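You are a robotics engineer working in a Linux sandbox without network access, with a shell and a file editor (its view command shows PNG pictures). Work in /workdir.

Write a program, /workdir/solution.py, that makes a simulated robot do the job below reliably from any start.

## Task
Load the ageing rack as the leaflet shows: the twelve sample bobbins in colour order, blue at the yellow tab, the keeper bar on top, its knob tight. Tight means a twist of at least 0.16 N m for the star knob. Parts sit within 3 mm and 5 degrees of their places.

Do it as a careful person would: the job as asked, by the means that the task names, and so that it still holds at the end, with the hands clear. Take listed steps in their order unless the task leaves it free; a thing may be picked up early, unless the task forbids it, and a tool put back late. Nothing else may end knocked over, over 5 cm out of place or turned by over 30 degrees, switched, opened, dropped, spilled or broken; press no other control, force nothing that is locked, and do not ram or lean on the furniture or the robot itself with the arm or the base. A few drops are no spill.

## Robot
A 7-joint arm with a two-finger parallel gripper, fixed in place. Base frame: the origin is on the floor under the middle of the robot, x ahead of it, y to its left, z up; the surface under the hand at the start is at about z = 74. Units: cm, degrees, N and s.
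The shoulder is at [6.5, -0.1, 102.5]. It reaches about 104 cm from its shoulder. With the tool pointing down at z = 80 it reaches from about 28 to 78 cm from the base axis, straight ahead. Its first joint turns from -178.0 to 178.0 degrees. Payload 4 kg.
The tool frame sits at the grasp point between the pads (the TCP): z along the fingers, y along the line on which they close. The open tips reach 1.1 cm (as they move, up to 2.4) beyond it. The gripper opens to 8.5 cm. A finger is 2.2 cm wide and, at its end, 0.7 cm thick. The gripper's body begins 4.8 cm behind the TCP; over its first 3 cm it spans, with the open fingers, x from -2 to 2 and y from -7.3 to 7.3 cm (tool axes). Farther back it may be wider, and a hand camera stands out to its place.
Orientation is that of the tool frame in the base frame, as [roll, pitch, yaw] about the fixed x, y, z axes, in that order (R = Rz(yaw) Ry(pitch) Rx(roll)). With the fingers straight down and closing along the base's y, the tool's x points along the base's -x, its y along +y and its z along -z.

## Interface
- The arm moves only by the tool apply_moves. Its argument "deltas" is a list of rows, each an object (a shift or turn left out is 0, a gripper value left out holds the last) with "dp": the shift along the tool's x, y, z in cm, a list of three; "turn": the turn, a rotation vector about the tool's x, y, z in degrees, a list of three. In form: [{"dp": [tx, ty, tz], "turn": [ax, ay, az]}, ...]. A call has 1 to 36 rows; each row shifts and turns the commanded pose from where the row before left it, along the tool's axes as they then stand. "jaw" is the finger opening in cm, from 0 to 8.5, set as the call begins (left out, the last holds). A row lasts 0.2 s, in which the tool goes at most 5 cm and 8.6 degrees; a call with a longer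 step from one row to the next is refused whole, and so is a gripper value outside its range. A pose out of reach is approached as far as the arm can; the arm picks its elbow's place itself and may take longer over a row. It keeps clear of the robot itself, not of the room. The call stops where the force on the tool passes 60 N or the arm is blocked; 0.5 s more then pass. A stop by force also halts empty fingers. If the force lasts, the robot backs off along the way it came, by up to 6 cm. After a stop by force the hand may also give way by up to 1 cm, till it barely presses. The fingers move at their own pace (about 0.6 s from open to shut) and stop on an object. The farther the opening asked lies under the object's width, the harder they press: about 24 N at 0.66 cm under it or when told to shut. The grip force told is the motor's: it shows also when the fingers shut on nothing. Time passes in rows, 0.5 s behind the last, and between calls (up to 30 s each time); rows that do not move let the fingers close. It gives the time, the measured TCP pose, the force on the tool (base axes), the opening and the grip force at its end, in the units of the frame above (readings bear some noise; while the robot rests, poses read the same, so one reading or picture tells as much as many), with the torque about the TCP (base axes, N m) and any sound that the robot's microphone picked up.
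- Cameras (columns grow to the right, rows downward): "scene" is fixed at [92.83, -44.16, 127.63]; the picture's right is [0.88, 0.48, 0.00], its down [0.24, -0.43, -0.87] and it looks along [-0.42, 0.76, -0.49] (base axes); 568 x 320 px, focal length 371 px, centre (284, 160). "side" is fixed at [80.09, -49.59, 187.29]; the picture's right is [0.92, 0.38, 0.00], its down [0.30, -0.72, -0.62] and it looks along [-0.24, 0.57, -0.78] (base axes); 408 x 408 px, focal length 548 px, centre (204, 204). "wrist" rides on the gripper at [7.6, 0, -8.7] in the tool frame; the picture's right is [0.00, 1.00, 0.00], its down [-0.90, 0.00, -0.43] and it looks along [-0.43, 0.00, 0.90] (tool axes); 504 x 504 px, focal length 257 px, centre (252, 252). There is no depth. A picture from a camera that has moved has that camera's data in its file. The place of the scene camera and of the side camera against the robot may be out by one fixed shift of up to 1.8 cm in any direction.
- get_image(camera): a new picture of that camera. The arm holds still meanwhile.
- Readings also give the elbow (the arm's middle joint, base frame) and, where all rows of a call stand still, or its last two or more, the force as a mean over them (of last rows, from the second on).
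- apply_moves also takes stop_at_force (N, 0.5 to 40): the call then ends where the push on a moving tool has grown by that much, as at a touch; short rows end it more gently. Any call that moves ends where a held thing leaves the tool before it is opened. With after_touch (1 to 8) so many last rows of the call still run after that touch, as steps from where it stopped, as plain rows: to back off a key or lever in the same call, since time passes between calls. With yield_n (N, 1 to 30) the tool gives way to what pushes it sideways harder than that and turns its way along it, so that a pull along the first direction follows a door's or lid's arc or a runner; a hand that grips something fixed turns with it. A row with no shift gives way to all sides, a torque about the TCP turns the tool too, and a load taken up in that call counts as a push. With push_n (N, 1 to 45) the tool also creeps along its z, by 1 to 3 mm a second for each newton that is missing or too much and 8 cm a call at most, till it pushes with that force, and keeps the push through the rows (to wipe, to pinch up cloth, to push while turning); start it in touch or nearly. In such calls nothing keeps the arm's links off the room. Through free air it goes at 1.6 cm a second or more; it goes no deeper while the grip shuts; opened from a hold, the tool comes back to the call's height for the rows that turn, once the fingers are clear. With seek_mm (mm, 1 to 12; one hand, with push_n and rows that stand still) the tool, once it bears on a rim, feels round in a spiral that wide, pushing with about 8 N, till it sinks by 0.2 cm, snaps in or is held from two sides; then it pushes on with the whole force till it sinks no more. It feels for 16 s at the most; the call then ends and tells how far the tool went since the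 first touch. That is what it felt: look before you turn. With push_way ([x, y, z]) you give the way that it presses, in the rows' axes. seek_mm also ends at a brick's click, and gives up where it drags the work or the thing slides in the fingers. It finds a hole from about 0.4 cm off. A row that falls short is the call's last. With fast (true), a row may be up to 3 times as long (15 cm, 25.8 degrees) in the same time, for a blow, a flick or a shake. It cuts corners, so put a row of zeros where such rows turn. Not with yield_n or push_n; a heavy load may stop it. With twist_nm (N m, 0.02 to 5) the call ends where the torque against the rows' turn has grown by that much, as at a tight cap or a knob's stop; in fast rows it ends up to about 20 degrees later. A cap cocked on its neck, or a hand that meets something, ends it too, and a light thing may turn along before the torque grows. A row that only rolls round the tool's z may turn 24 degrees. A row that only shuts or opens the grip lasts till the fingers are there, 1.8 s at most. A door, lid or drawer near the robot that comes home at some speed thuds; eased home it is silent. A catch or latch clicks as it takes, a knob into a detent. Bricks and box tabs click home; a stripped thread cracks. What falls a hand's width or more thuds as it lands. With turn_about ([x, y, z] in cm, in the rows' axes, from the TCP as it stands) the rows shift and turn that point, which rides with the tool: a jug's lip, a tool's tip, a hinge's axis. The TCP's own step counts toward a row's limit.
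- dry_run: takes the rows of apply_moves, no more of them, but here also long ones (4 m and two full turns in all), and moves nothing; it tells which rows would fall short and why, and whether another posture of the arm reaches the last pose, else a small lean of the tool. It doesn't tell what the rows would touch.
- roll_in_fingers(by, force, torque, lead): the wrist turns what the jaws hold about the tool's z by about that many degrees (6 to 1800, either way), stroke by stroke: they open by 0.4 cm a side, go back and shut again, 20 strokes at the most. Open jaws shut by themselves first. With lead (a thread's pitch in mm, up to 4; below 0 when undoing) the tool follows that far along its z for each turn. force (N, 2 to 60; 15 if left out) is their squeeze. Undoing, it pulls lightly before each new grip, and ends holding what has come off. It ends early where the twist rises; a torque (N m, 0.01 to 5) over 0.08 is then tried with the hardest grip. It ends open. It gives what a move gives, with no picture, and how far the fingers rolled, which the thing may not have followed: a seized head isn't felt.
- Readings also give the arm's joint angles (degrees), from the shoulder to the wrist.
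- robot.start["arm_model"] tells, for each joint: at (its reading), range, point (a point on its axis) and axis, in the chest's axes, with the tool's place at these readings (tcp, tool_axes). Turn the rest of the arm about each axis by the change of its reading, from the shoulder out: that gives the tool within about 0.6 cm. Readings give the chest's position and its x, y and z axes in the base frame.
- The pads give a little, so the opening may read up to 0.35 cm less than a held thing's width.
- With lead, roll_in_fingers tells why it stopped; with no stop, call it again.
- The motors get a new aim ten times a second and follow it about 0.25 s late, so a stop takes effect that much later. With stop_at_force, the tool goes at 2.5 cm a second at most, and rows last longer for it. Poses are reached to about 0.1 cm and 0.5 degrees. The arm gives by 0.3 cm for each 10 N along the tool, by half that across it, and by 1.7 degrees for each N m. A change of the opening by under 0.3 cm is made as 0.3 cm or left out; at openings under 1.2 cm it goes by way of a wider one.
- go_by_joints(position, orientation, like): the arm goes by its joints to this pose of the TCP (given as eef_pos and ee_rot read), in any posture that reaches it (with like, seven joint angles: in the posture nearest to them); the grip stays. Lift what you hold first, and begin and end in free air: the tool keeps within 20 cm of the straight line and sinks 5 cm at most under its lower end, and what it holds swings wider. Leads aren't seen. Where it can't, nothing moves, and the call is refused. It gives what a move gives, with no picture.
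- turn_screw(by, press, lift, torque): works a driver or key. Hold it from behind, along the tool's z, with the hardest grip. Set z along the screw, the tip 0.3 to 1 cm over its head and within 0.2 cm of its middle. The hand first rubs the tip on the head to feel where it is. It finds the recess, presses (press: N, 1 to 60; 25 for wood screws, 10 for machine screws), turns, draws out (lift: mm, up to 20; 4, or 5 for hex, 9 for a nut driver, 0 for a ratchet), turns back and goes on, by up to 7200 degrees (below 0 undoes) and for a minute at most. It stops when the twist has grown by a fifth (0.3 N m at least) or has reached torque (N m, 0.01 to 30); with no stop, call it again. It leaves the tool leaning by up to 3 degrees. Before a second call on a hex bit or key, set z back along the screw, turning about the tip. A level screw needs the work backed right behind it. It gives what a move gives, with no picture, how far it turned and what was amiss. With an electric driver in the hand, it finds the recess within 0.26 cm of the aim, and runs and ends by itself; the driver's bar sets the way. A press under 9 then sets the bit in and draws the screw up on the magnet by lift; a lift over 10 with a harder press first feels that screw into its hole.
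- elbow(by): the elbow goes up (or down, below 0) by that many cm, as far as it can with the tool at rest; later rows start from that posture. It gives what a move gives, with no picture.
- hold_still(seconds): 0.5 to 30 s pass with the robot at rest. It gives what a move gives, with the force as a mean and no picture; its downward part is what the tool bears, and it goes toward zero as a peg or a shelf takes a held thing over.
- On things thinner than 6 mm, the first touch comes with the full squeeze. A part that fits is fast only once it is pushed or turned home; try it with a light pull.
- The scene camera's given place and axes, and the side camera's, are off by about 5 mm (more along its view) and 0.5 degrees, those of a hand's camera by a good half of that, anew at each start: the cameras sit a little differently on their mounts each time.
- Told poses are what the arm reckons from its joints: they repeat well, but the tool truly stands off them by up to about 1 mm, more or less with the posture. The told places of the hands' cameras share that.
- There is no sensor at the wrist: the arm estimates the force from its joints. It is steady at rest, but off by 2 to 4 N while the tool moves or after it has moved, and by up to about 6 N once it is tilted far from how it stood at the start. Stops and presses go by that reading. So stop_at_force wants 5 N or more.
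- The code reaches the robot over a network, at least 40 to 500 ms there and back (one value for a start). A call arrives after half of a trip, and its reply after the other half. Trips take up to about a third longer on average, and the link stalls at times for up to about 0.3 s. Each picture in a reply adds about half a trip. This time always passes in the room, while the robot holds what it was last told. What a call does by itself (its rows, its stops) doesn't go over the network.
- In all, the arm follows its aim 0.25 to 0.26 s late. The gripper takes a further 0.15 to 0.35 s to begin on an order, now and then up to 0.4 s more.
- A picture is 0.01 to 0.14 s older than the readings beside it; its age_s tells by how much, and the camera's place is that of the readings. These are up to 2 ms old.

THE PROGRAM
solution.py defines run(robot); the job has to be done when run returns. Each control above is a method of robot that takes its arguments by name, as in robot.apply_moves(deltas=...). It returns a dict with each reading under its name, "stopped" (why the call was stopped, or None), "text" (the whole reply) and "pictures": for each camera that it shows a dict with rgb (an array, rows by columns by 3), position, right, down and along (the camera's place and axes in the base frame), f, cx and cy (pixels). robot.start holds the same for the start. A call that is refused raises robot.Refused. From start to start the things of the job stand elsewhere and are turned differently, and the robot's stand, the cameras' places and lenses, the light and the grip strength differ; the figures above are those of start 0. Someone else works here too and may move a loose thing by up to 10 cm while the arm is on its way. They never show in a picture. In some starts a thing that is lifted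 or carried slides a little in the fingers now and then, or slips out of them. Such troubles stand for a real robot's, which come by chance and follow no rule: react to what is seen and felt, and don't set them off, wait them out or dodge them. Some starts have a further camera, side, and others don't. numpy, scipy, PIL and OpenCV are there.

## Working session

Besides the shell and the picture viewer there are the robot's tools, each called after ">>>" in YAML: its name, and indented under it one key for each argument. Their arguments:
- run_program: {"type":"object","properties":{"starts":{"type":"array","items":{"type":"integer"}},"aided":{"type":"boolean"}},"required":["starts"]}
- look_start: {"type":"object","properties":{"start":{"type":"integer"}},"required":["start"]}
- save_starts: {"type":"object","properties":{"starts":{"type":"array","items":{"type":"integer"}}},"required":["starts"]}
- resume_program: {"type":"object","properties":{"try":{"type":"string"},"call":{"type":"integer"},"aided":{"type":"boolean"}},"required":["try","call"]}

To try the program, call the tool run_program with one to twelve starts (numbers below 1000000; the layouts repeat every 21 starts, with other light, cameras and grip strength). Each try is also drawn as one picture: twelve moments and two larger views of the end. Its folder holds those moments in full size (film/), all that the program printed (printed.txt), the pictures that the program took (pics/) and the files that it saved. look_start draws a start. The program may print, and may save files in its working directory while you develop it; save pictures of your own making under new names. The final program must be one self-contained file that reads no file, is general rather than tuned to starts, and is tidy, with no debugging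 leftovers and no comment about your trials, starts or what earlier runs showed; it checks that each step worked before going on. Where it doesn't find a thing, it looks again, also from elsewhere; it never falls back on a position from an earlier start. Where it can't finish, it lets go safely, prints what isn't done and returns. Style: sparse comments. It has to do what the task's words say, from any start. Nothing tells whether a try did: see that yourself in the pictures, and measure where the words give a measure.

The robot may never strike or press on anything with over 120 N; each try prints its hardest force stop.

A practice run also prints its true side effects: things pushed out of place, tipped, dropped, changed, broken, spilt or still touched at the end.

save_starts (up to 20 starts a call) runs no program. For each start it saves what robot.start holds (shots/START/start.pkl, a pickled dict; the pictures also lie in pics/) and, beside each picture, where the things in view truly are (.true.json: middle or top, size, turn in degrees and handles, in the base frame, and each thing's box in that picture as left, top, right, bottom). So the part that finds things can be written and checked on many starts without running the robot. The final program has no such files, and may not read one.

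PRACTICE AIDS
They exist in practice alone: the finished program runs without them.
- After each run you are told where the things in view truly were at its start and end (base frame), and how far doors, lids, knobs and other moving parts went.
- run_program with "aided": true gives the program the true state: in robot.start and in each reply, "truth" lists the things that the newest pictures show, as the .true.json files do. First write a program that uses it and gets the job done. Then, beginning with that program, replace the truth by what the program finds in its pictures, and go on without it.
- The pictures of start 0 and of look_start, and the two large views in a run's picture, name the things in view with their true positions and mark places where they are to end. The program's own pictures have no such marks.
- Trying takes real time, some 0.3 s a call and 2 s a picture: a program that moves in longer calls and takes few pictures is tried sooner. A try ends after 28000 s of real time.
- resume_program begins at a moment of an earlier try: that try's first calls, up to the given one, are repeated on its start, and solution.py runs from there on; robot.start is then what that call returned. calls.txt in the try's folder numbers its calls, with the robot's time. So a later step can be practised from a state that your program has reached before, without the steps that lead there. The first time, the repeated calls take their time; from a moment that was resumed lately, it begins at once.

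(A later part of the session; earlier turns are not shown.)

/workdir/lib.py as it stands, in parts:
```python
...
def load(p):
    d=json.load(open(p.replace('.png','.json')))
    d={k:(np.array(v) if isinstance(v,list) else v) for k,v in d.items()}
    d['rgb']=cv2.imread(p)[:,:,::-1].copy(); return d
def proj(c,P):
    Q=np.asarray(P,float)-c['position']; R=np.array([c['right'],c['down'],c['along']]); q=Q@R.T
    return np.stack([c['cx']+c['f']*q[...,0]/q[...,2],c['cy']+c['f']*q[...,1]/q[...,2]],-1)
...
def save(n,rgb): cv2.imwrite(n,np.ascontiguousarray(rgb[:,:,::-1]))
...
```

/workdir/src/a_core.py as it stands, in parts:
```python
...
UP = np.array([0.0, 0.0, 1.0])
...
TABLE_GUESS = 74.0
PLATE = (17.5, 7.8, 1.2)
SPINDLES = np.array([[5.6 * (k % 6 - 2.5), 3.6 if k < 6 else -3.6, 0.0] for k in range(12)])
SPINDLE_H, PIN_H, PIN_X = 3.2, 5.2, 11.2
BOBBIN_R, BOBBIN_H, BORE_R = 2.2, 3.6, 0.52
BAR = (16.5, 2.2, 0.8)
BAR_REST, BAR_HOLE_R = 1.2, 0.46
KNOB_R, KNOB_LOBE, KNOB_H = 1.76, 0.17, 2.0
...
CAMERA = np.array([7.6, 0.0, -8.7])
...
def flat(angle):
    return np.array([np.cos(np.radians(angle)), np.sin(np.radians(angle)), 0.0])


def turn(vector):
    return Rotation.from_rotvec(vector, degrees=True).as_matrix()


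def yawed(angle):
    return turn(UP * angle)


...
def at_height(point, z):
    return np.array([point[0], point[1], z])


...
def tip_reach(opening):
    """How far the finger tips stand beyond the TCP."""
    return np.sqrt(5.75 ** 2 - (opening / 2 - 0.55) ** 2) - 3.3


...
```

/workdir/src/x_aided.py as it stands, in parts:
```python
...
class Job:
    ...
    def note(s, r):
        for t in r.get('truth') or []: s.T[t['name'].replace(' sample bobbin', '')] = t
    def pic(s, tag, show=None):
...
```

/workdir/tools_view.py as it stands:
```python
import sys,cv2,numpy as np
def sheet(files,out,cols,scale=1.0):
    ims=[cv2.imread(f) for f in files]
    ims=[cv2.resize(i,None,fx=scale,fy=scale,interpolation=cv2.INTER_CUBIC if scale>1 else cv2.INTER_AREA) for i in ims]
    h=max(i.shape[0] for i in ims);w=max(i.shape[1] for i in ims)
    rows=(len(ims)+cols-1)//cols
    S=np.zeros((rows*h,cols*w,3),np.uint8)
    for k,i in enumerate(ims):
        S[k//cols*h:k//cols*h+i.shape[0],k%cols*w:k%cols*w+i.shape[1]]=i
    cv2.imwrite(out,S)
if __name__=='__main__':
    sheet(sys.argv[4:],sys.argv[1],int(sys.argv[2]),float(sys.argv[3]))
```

View /workdir/runs/008_start0/film.png

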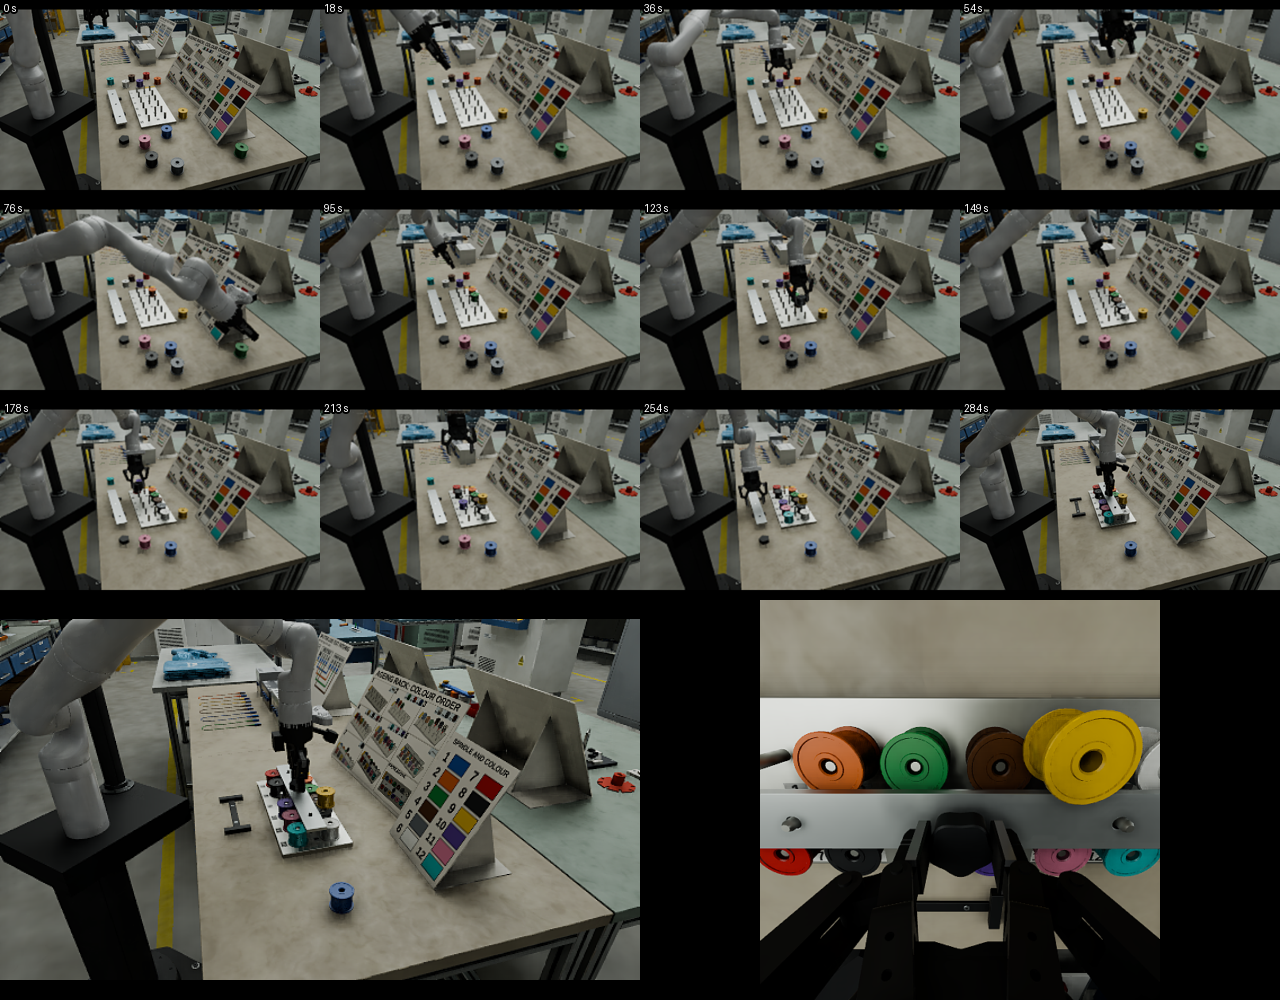

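```bash
cd /workdir; for n in blue yellow; do grep -A9 "hover $n" runs/008_start0/printed.txt | grep -v -E "^plan" | sed -E 's/ q \[.*\] F/ F/' | cut -c1-250; done; grep -A1 -B2 "held knob" runs/008_start19/printed.txt | cut -c1-100 | head -0; F=($(ls runs/008_start0/pics/*wrist.png)); G=($(ls runs/008_start19/pics/*wrist.png)); python3 tools_view.py v/a.png 4 0.8 ${F[15]} ${F[16]} ${F[47]} ${F[48]} ${F[49]} ${F[50]} ${G[70]} ${G[71]}
```

```text
PIC 14 hover blue {'centre': [63.1, 13.4, 75.8], 'yaw': -117.0, 'tilt': 0} in tool [-3.76  0.03  8.25]
  . 44.8 [63.1 13.4 80.4] hl [-17.  25.] err [-0.01  0.02 -0.02] [ 0.1 -0.1 -0.1] F [-0.7, 2.1, -0.2] [-0.11, -0.02, -0.11] w 6.65 0.1 {}
  . 46.9 [63.1 13.4 76.9] hl [-17.  25.] err [-0.06  0.    0.01] [ 0.1 -0.1 -0.1] F [-0.1, 1.2, 2.1] [-0.04, 0.31, 0.03] w 6.65 0.0 {'stop_at_force': 10}
  . 49.0 [63.1 13.4 76.9] hl [-17.  25.] err [-0.06  0.01  0.05] [ 0.1 -0.1 -0.1] F [0.1, 1.0, 2.0] [-0.01, 0.35, 0.05] w 4.3 23.7 {'jaw': 0.0}
PIC 15 grasp blue {'centre': [63.1, 13.4, 75.8], 'yaw': -117.0, 'tilt': 0} in tool [-0.43 -0.01  1.07]
  . 51.2 [37.85 42.14 82.4 ] hl [-45.  25.] err [ 20.16 -22.9    3.16] [-0.3  0.1 22.7] F [-0.1, -0.9, -0.5] [0.16, 0.09, 0.1] w 0.49 2.7 {} stopped in row 6: the held thing left the tool; the commanded pose is now the measured one
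PIC 16 held blue {'centre': [63.1, 13.4, 75.8], 'yaw': -117.0, 'tilt': 0} in tool [ 2.13  3.42 11.79]
LOST
  . 54.3 [ 58.01  19.24 105.56] hl [-22.  25.] err [-0.07  0.02 -0.09] [-0.1 -0.3  0.1] F [-0.5, 0.7, -0.4] [0.06, 0.11, 0.03] w 8.5 0.0 {'jaw': 8.5}
PIC 46 hover yellow {'centre': [63.4, 28.7, 75.8], 'yaw': -42.0, 'tilt': 0} in tool [-3.79 -0.09  8.24]
  . 186.3 [63.4 28.7 80.4] hl [ 7. 25.] err [-0.05 -0.08 -0.  ] [0.2 0.  0. ] F [-0.4, 0.6, -0.3] [0.19, 0.12, -0.03] w 6.65 0.1 {}
  . 188.4 [63.4 28.7 76.9] hl [ 7. 25.] err [-0.09 -0.11 -0.04] [0.2 0.1 0. ] F [0.3, 1.8, 1.5] [0.12, 0.27, 0.07] w 6.65 0.0 {'stop_at_force': 10}
  . 190.3 [63.4 28.7 76.9] hl [ 7. 25.] err [-0.08 -0.12 -0.  ] [ 0.2  0.  -0.1] F [0.2, 1.8, 1.6] [0.1, 0.26, 0.06] w 4.27 23.4 {'jaw': 0.0}
PIC 47 grasp yellow {'centre': [63.4, 28.7, 75.8], 'yaw': -42.0, 'tilt': 0} in tool [-0.38 -0.11  1.04]
  . 193.0 [40.68 29.13 82.4 ] hl [-45.  25.] err [ 6.42 -0.15  3.17] [ 0.  -0.  14.5] F [0.5, -0.5, 0.1] [0.08, 0.02, 0.06] w 0.24 3.6 {} stopped in row 9: the held thing left the tool; the commanded pose is now the measured one
PIC 48 held yellow {'centre': [63.4, 28.7, 75.8], 'yaw': -42.0, 'tilt': 0} in tool [ 8.73 -8.03 14.85]
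LOST
  . 196.1 [ 47.1   28.98 105.57] hl [-30.  25.] err [-0.04 -0.04 -0.08] [-0.  -0.2 -0.2] F [-2.2, 1.5, -0.7] [-0.03, -0.39, 0.01] w 8.5 0.0 {'jaw': 8.5}
```

View /workdir/v/a.png

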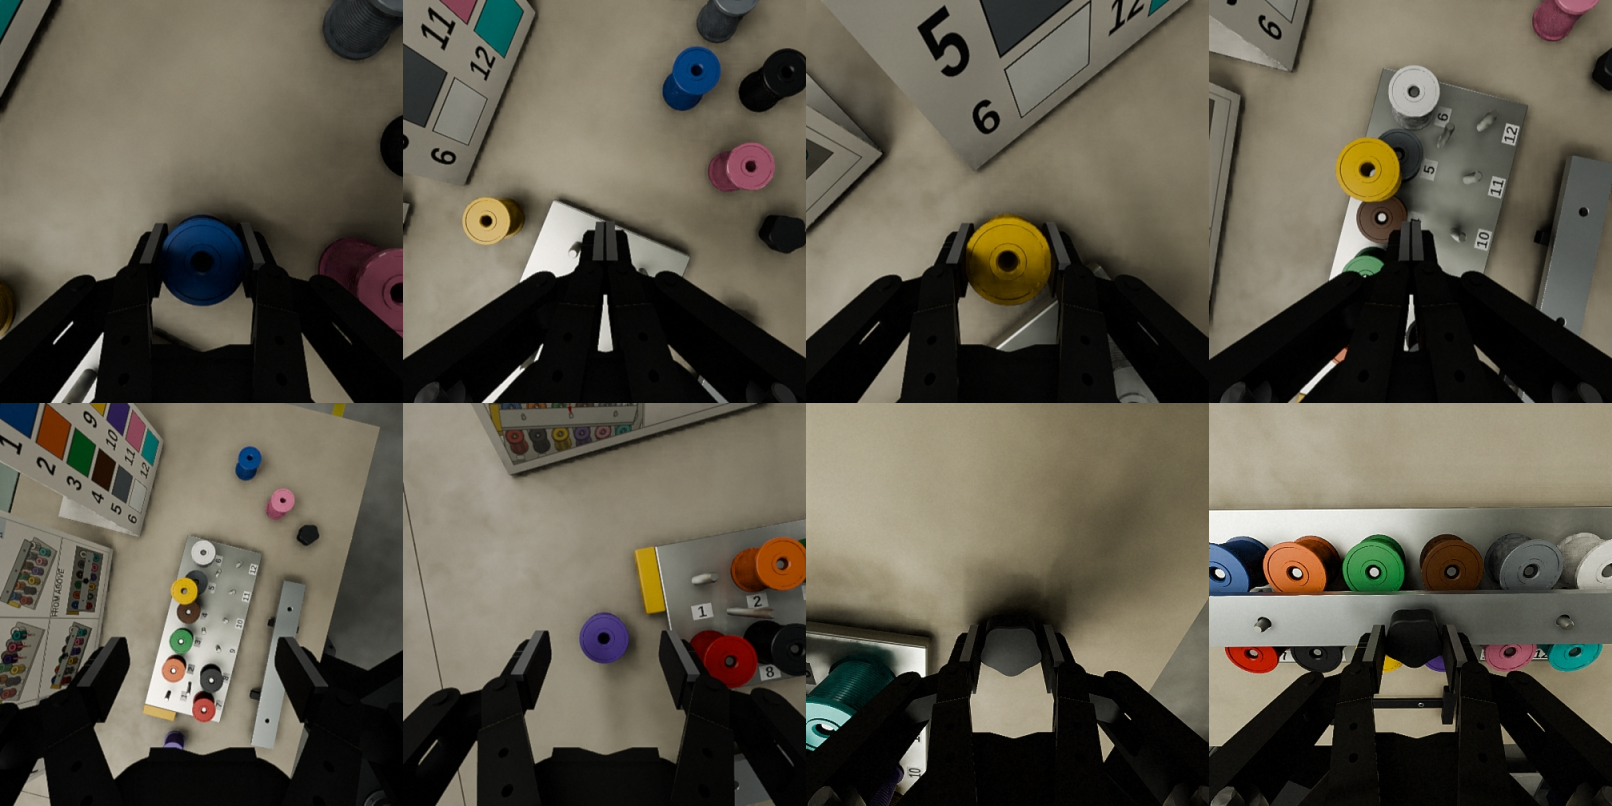

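```bash
cd /workdir/src; cat > b_view.py <<'E'

# ---------------------------------------------------------------- pictures

def hand_mask(opening):
    """The pixels of the hand camera that the gripper covers."""
    tip, half = tip_reach(opening), opening / 2
    links = [([(half, tip), (half + 0.8, tip), (half, tip - 3.8), (half + 0.8, tip - 3.8)], 1.1),
             ([(half + 0.7, tip - 0.9), (half + 1.4, tip - 2.0), (half + 0.1, tip - 4.4), (half + 3.2, tip - 4.8),
               (half + 3.2, tip - 5.6)], 1.3),
             ([(half + 0.1, tip - 4.1), (half + 1.4, tip - 4.1), (0.5, -7.6), (2.4, -8.0)], 2.0),
             ([(half + 2.0, tip - 4.8), (half + 3.3, tip - 4.8), (5.4, -8.6), (7.4, -8.4)], 1.1),
             ([(0.0, -6.5), (3.2, -6.6), (0.0, -8.6), (4.0, -8.6)], 2.1)]
    axes = np.array([[0, 1, 0], [-0.903, 0, -0.43], [-0.43, 0, 0.903]])
    mask = np.zeros((504, 504), np.uint8)
    for corners, depth in links:
        for side in (-1, 1):
            q = (np.array([(x, side * y, z) for y, z in corners for x in (-depth, depth)]) - CAMERA) @ axes.T
            cv2.fillConvexPoly(mask, cv2.convexHull(np.int32(252 + 256.7 * q[:, :2] / q[:, 2:])), 1)
    mask[440:] = 1
    return mask


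class View:
    """A hand-camera picture with the pose of the tool that took it."""

    def __init__(self, picture, tool, opening, mount=np.zeros(6)):
        self.rgb = np.asarray(picture["rgb"], np.float32) / 255
        self.lab = cv2.cvtColor(self.rgb, cv2.COLOR_RGB2Lab)
        self.told = (np.array(picture["position"], float),
                     np.array([picture[k] for k in ("right", "down", "along")], float).T)
        self.f, self.middle = picture["f"], np.array([picture["cx"], picture["cy"]]) - 0.5
        self.tool = tool
        hand = cv2.resize(hand_mask(opening), self.rgb.shape[1::-1], interpolation=cv2.INTER_NEAREST)
        dark = (self.lab[..., 0] < 22).astype(np.uint8)
        hand |= cv2.dilate(hand, disc(14)) & dark if opening > 4.8 or opening < 3 else 0
        self.free = 1 - cv2.dilate(hand, disc(4)).astype(np.float32)
        self.free[:2], self.free[:, :2], self.free[:, -2:] = 0, 0, 0
        self.mount(mount)

    def mount(self, error):
        """Applies the error of the camera's mounting: a shift and a turn in its own axes."""
        position, axes = self.told
        self.position, self.axes = position + axes @ error[:3], axes @ turn(error[3:])

    def project(self, points):
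        q = (points - self.position) @ self.axes
        return self.middle + self.f * q[..., :2] / np.maximum(q[..., 2:], 0.01)

    def scale(self, point):
        return self.f / max(float((point - self.position) @ self.axes[:, 2]), 1.0)

    def sees(self, points):
        return sample(self.free, self.project(points)) > 0.99

    def colours(self, points):
        return sample(self.lab, self.project(points))


def disc(radius):
    return cv2.getStructuringElement(cv2.MORPH_ELLIPSE, (2 * radius + 1, 2 * radius + 1))


def sample(image, pixels, method=cv2.INTER_LINEAR):
    shape = pixels.shape[:-1]
    grid = np.clip(pixels.reshape(-1, 2), -9, 9999).astype(np.float32)
    count = len(grid)
    grid = np.concatenate([grid, np.zeros((-count % 512 or 512, 2), np.float32)]).reshape(-1, 512, 2)
    values = cv2.remap(image, grid, None, method)
    return values.reshape(-1, *image.shape[2:])[:count].reshape(shape + image.shape[2:])


def patch(centre, axes, half_x, half_y, cell):
    """Points of a grid in the plane of the first two axes."""
    x, y = np.meshgrid(np.arange(-round(half_x / cell), round(half_x / cell) + 1) * cell,
                       np.arange(-round(half_y / cell), round(half_y / cell) + 1) * cell)
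    return centre + x[..., None] * axes[:, 0] + y[..., None] * axes[:, 1]


def edge_field(lab, blur, floor):
    """Per pixel the doubled angle of the colour gradient as (cos, sin), fading out below `floor`."""
    smooth = cv2.GaussianBlur(lab, (0, 0), blur)
    gx, gy = (cv2.Sobel(smooth, cv2.CV_32F, *d) / 8 for d in ((1, 0), (0, 1)))
    xx, yy, xy = (gx * gx).sum(2), (gy * gy).sum(2), (gx * gy).sum(2)
    return np.dstack([xx - yy, 2 * xy]) / (xx + yy + floor ** 2)[..., None]


class Plan:
    """The edges that several views agree on in a level plane."""

    def __init__(self, views, centre, half, cell=0.16):
        self.cell, self.points = cell, patch(centre, np.eye(3), half, half, cell)
        total, self.seen = 0.0, 0.0
        for view in views:
            pixels = view.project(self.points)
            free = cv2.erode(sample(view.free, pixels), disc(2))
            total = total + edge_field(sample(view.lab, pixels), 0.8, 2.0) * free[..., None]
            self.seen = self.seen + free
        self.field = total / np.maximum(self.seen, 1)[..., None]

    def match(self, points, tangents):
        """How well a flat outline fits at each place, 1 at best."""
        size = int(np.abs(points[:, :2]).max() / self.cell) + 2
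        kernel = np.zeros((2 * size + 1, 2 * size + 1, 2), np.float32)
        column, row = (np.rint(points[:, :2] / self.cell).astype(int) + size).T
        angle = 2 * np.arctan2(tangents[:, 1], tangents[:, 0])
        np.add.at(kernel, (row, column), -np.c_[np.cos(angle), np.sin(angle)] / len(points))
        return sum(cv2.filter2D(self.field[..., k], -1, kernel[..., k], borderType=cv2.BORDER_CONSTANT)
                   for k in range(2))

    def search(self, outline, yaws, least, spacing):
        """The best fits of an outline as (score, centre, yaw), best first."""
        points, tangents = outline
        scores = np.array([self.match(points @ yawed(yaw).T, tangents @ yawed(yaw).T) for yaw in yaws])
        best = scores.max(0)
        peaks = (best > least) & (best == ndimage.maximum_filter(best, int(2 * spacing / self.cell)))
        found = [(float(best[i, j]), self.points[i, j], float(yaws[scores[:, i, j].argmax()]))
                 for i, j in np.argwhere(peaks)]
        return sorted(found, key=lambda item: -item[0])


# ---------------------------------------------------------------- outlines

def ring(radius, count, z=0.0, x=0.0, lobe=0.0):
    angle = (np.arange(count) + 0.5) * 2 * np.pi / count
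    out = np.c_[np.cos(angle), np.sin(angle), np.zeros(count)]
    r, r_dash = radius + lobe * np.cos(5 * angle), -5 * lobe * np.sin(5 * angle)
    tangents = np.cross(UP, out) * r[:, None] + out * r_dash[:, None]
    return out * r[:, None] + [x, 0, z], tangents / np.linalg.norm(tangents, axis=1)[:, None]


def rectangle(half_x, half_y, pitch, z=0.0):
    corners = np.array([[1, -1, 0], [1, 1, 0], [-1, 1, 0], [-1, -1, 0]]) * [half_x, half_y, 0] + UP * z
    sides = []
    for a, b in zip(corners, np.roll(corners, -1, 0)):
        length = np.linalg.norm(b - a)
        t = np.linspace(0.3, length - 0.3, int(length / pitch))[:, None] / length
        sides.append((a + (b - a) * t, np.tile((b - a) / length, (len(t), 1))))
    return joined(*sides)


def joined(*outlines):
    return tuple(np.concatenate(part) for part in zip(*outlines))


class Prism:
    """A part's edges about its middle: the rims of both faces and the holes in them."""

    def __init__(self, rim, height, holes=None):
        self.half = height / 2
        self.face = joined(rim, holes) if holes else rim
        points, tangents = self.face
        self.points = np.concatenate([points + UP * self.half, points - UP * self.half])
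        self.tangents = np.concatenate([tangents, tangents])
        self.outer = np.tile(np.arange(len(points)) < len(rim[0]), 2)
        self.walls = np.cross(self.tangents, UP)

    def visible(self, eye):
        """Which edge points show from an eye (or a stack of eyes) given in the part's own axes."""
        rays = eye[..., None, :] - self.points
        rays = rays / np.linalg.norm(rays, axis=-1, keepdims=True)
        face = rays[..., 2] * np.sign(self.points[:, 2])
        return (face > np.where(self.outer, 0.05, 0.3)) | (self.outer & ((rays * self.walls).sum(-1) > 0.12))


BOBBIN = Prism(ring(BOBBIN_R, 56), BOBBIN_H, ring(BORE_R, 24))
KNOB = Prism(ring(KNOB_R, 60, lobe=KNOB_LOBE), KNOB_H)
KEEPER = Prism(rectangle(BAR[0], BAR[1], 0.6), BAR[2], joined(*[ring(BAR_HOLE_R, 20, x=x) for x in (-PIN_X, 0, PIN_X)]))


def find_edges(view, points, tangents, reach):
    """For each outline point: the nearest strong edge across it, as pixel, normal and strength."""
    pixels = view.project(points)
    along = view.project(points + 0.02 * tangents) - pixels
    along /= np.maximum(np.linalg.norm(along, axis=1, keepdims=True), 1e-9)
    normals = along[:, ::-1] * [1, -1]
    offsets = np.arange(-reach - 1, reach + 1.01, 0.25)
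    line = pixels[:, None] + offsets[:, None] * normals[:, None]
    profile = sum(sample(view.lab, line + along[:, None] * k) for k in (-1, 0, 1)) / 3
    slope_ = np.linalg.norm(ndimage.gaussian_filter1d(profile, 2.4, axis=1, order=1, mode="nearest"), axis=2) * 4
    inner = slope_[:, 1:-1]
    peaks = inner * (inner >= slope_[:, :-2]) * (inner > slope_[:, 2:])
    best = (np.sqrt(peaks) * np.exp(-0.5 * (offsets[1:-1] / reach) ** 2)).argmax(1) + 1
    rows = np.arange(len(points))
    a, b, c = slope_[rows, best - 1], slope_[rows, best], slope_[rows, best + 1]
    shift = offsets[best] + 0.125 * np.clip((a - c) / np.minimum(a - 2 * b + c, -1e-6), -1, 1)
    return pixels + shift[:, None] * normals, normals, peaks[rows, best - 1]


def fit_part(views, part, centre, axes, freedom, reach=0.3):
    """Fits a part's edges to the views. The rows of `freedom` are the motions allowed, each a shift and
    a turn of likely size. Gives centre, axes and the share of the visible outline that lies on edges."""
    freedom, x, support = np.asarray(freedom, float), np.zeros(len(freedom)), 0.0

    def posed(x):
        motion = x @ freedom
        return centre + motion[:3], turn(motion[3:]) @ axes

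    for shrink in (1.0, 0.6, 0.35, 0.0, 0.0):
        c, r = posed(x)
        matches = []
        for view in views:
            shown = part.visible((view.position - c) @ r) & view.sees(c + part.points @ r.T)
            if shown.sum() > 8:
                pixels = max(1.5, shrink * reach * view.scale(c))
                points = part.points[shown]
                matches.append((view, points, *find_edges(view, c + points @ r.T, part.tangents[shown] @ r.T, pixels)))
        if not matches:
            return centre, axes, 0.0
        strength = np.concatenate([m[4] for m in matches])
        weight = strength / np.hypot(strength, 4.0)

        def gaps(x):
            c, r = posed(x)
            return np.concatenate([((view.project(c + points @ r.T) - found) * normals).sum(1)
                                   for view, points, found, normals, _ in matches])

        soft = max(0.4, 0.3 * pixels)
        for _ in range(4):
            gap = gaps(x)
            jacobian = np.array([gaps(x + step) - gap for step in np.eye(len(x)) * 1e-3]).T / 1e-3
            w = weight ** 2 / (1 + (gap / soft) ** 2)
            x = x - np.linalg.solve(jacobian.T * w @ jacobian + np.eye(len(x)), jacobian.T * w @ gap + x)
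        support = float(np.mean(np.minimum(strength / 2.5, 1) * (np.abs(gaps(x)) < 0.9)))
    return (*posed(x), support)


def motions(shifts=(), turns=()):
    return np.array([[*v, 0, 0, 0] for v in shifts] + [[0, 0, 0, *v] for v in turns], float)


LEVEL = motions(np.eye(3)[:2])
LEVEL_TURN = motions(np.eye(3)[:2], [UP * 10])
LOOSE = motions(np.eye(3), np.eye(3) * 15)


# ---------------------------------------------------------------- the rack

# Where the ink of each spindle's number has its centre, on the plate.
NUMBERS = SPINDLES + [0, -3.2, 0] + np.array([
    [0.00, -0.04], [0.00, 0.00], [0.03, 0.02], [0.03, -0.01], [0.00, 0.03], [-0.02, 0.00],
    [0.01, 0.13], [0.00, 0.01], [0.01, 0.03], [0.05, 0.00], [0.00, -0.03], [0.05, -0.02]]) @ np.eye(3)[:2]


def read_numbers(view, origin, axes):
    """The numbers that show clean in a view, as (index, pixel)."""
    found, cell = [], 0.05
    for k, place in enumerate(NUMBERS):
        centre = origin + axes @ place
        half_x = 0.78 if k >= 9 else 0.52
        for _ in range(3):
            points = patch(centre, axes, 1.3, 1.0, cell)
            x, y = np.moveaxis((points - centre) @ axes[:, :2], -1, 0)
            inside = (abs(x) < half_x) & (abs(y) < 0.62)
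            grey = view.colours(points)[..., 0]
            paper = cv2.morphologyEx(grey, cv2.MORPH_CLOSE, np.ones((13, 13), np.uint8))
            ink = np.clip((paper - grey) / (paper + 2), 0, 1)
            ink = np.clip(ink - 0.25 * ink[inside].max(), 0, 1)
            mass = (ink * inside).sum()
            if mass < 1.5 or not view.sees(points[inside]).all():
                break
            centre = (points * (ink * inside)[..., None]).sum((0, 1)) / mass
        else:
            border = (abs(x) < half_x + 0.16) & (abs(y) < 0.7) & ~inside
            height = np.sqrt((ink * inside * y * y).sum() / mass)
            even = paper[inside | border].min() > 0.72 * paper[inside].max()
            if even and (ink * border).sum() < 0.05 * mass and 0.19 < height < 0.36:
                found.append((k, view.project(centre)))
    return found


def spot_rack(views, centre):
    """A first pose (origin, yaw) of the rack from its outline and the yellow tab, or None."""
    plan = Plan(views, at_height(centre, TABLE_GUESS + PLATE[2]), 42, 0.25)
    best = None
    for score, origin, yaw in plan.search(rectangle(PLATE[0], PLATE[1], 0.5), np.arange(0, 180, 1.5), 0.35, 3)[:6]:
        for way in (yaw - 180, yaw):
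            tab, plate = (patch(origin + yawed(way) @ [x, 4.5, 0], yawed(way), 0.4, 2, 0.4) for x in (-18.5, -16.6))
            yellow = [np.median(v.colours(tab)[..., 2]) - np.median(v.colours(plate)[..., 2])
                      for v in views if v.sees(tab).all()]
            if yellow and np.median(yellow) > 16 and (best is None or score > best[0]):
                best = (score, origin, way)
    return best and best[1:]


def fit_rack(views, origin, yaw, mount):
    """Adjusts the rack's pose and the camera's mounting to the numbers. Also gives how many agree."""
    x = np.r_[mount, origin, yaw]
    for soft in (1.5, 0.5, 0.3):
        for view in views:
            view.mount(x[:6])
        marks = [(view, read_numbers(view, x[6:9], yawed(x[9]))) for view in views]
        marks = [(view, NUMBERS[[k for k, _ in found]], np.array([p for _, p in found]))
                 for view, found in marks if found]
        if not marks:
            return origin, yaw, mount, 0

        def gaps(x):
            for view in views:
                view.mount(x[:6])
            return np.concatenate([view.project(x[6:9] + places @ yawed(x[9]).T) - pixels
                                   for view, places, pixels in marks])

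        def residuals(x):
            gap = gaps(x).ravel()
            robust = np.sign(gap) * np.sqrt(np.log1p((gap / soft) ** 2)) * soft / 0.4
            return np.r_[robust, x[:3] / 0.25, x[3:6] / 0.3, (x[8] - TABLE_GUESS - PLATE[2]) / 0.15]

        x = least_squares(residuals, x).x
    return x[6:9], x[9], x[:6], int((np.linalg.norm(gaps(x), axis=1) < 0.8).sum())

E
cat > ../ds.py <<'E'
import sys,json,glob,importlib.util,numpy as np,cv2,pickle,os
from lib import load,save
def build():
    src=''.join(open(f).read() for f in sorted(glob.glob('/workdir/src/[a-c]_*.py')))
    open('/tmp/sol_mod.py','w').write(src)
    sp=importlib.util.spec_from_file_location('sol_mod','/tmp/sol_mod.py');m=importlib.util.module_from_spec(sp);sp.loader.exec_module(m);return m
S=build()
def views(d,pred=lambda t:True,mount=np.zeros(6)):
    L=json.load(open(d+'/log.json'));F=sorted(glob.glob(d+'/pics/*wrist.png'))[1:];out=[]
    for i,(e,f) in enumerate(zip(L,F)):
        if pred(e['tag']):
            v=S.View(load(f),(np.array(e['p']),S.Rotation.from_euler('xyz',e['rot'],degrees=True).as_matrix()),e['w'],mount)
            v.tag=e['tag'];v.i=i;v.file=f;v.w=e['w'];v.T={t['name'].replace(' sample bobbin',''):t for t in e.get('truth') or []};out.append(v)
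    return out
RUNS=['runs/005_start1']+sorted(glob.glob('runs/008*'))
def u8(v): return (v.rgb*255).astype(np.uint8)
E
cd ..; cat > t1.py <<'E'
from ds import *
import time
res={};R=[[] for _ in range(12)]
for d in RUNS:
    V=views(d,lambda t:t in('first','survey','calib'));t=time.time()
    r=S.spot_rack(V[:1],S.flat(35)*55)
    T=V[3].T['ageing rack']['centre']; O=np.array([T[0]+.707,T[1]-.707,75.2])
    o,y,m,n=S.fit_rack(V[1:],r[0],r[1],np.zeros(6))
    print(d,(r[0]-O).round(2),r[1],'->',(o-O).round(2),round(y,2),m.round(2),n,round(time.time()-t,1))
    res[d]=(o,y,m)
    for v in V[6:]:
        for k,p in S.read_numbers(v,o,S.yawed(y)):
            ray=v.axes@np.r_[(p-v.middle)/v.f,1];P=v.position+ray*(o[2]-v.position[2])/ray[2]
            R[k].append(((P-o)@S.yawed(y)-S.NUMBERS[k])[:2])
print([(len(r),np.median(r,0).round(3).tolist(),np.std(r,0).round(2).tolist()) for r in R])
pickle.dump(res,open('cal.pkl','wb'))
V=views(RUNS[0],lambda t:t in('first','hover blue','held blue','held knob'),res[RUNS[0]][2]);V+=views(RUNS[1],lambda t:t=='held blue',res[RUNS[1]][2])
ims=[]
for v in V:
    o=(255*v.rgb**.6).astype(np.uint8);c,_=cv2.findContours(S.hand_mask(v.w),cv2.RETR_LIST,1);cv2.drawContours(o,c,-1,(255,0,0),1);ims.append(o[230:])
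save('v/a.png',np.vstack([np.hstack(ims[:3]),np.hstack(ims[3:]+[ims[0]*0])]))
E
python3 t1.py
```

```text
runs/005_start1 [0.25 0.1  0.  ] -45.0 -> [ 0.05  0.05 -0.1 ] -45.07 [ 0.09  0.22 -0.25 -0.05 -0.12 -0.06] 96 3.2
runs/008_start0 [ 0.1  -0.15  0.  ] -45.0 -> [ 0.1   0.07 -0.08] -45.0 [-0.01  0.14  0.19  0.1  -0.16 -0.  ] 85 3.2
runs/008_start13 [ 0.15 -0.05  0.  ] -45.0 -> [ 0.01  0.19 -0.07] -44.89 [-0.05 -0.15  0.2  -0.1  -0.07  0.  ] 87 2.2
runs/008_start16 [0.25 0.35 0.  ] -45.0 -> [ 0.01 -0.03 -0.09] -45.0 [ 0.25  0.05  0.26 -0.46  0.09  0.14] 78 2.1
runs/008_start19 [-0.1 -0.3  0. ] -45.0 -> [ 0.07  0.08 -0.05] -45.07 [-0.23  0.03 -0.58 -0.04  0.    0.19] 66 2.1
runs/008_start6 [-0.  0.  0.] -45.0 -> [ 0.08  0.02 -0.06] -44.99 [-0.06  0.13 -0.03 -0.04  0.02  0.25] 55 3.0
runs/008_start8 [0.5 0.1 0. ] -45.0 -> [ 0.03  0.02 -0.13] -45.09 [-0.16  0.35  0.21 -0.07 -0.05  0.11] 76 3.3
[(20, [-0.013, -0.015], [0.02, 0.03]), (34, [-0.01, -0.028], [0.02, 0.03]), (35, [0.006, 0.002], [0.03, 0.02]), (34, [0.019, 0.016], [0.03, 0.02]), (30, [-0.003, -0.007], [0.03, 0.02]), (7, [-0.007, -0.008], [0.02, 0.02]), (37, [-0.001, 0.01], [0.04, 0.04]), (32, [-0.012, 0.001], [0.03, 0.02]), (39, [0.001, 0.005], [0.03, 0.02]), (20, [0.024, 0.001], [0.06, 0.03]), (15, [-0.015, 0.002], [0.03, 0.04]), (10, [-0.038, 0.026], [0.04, 0.02])]
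```

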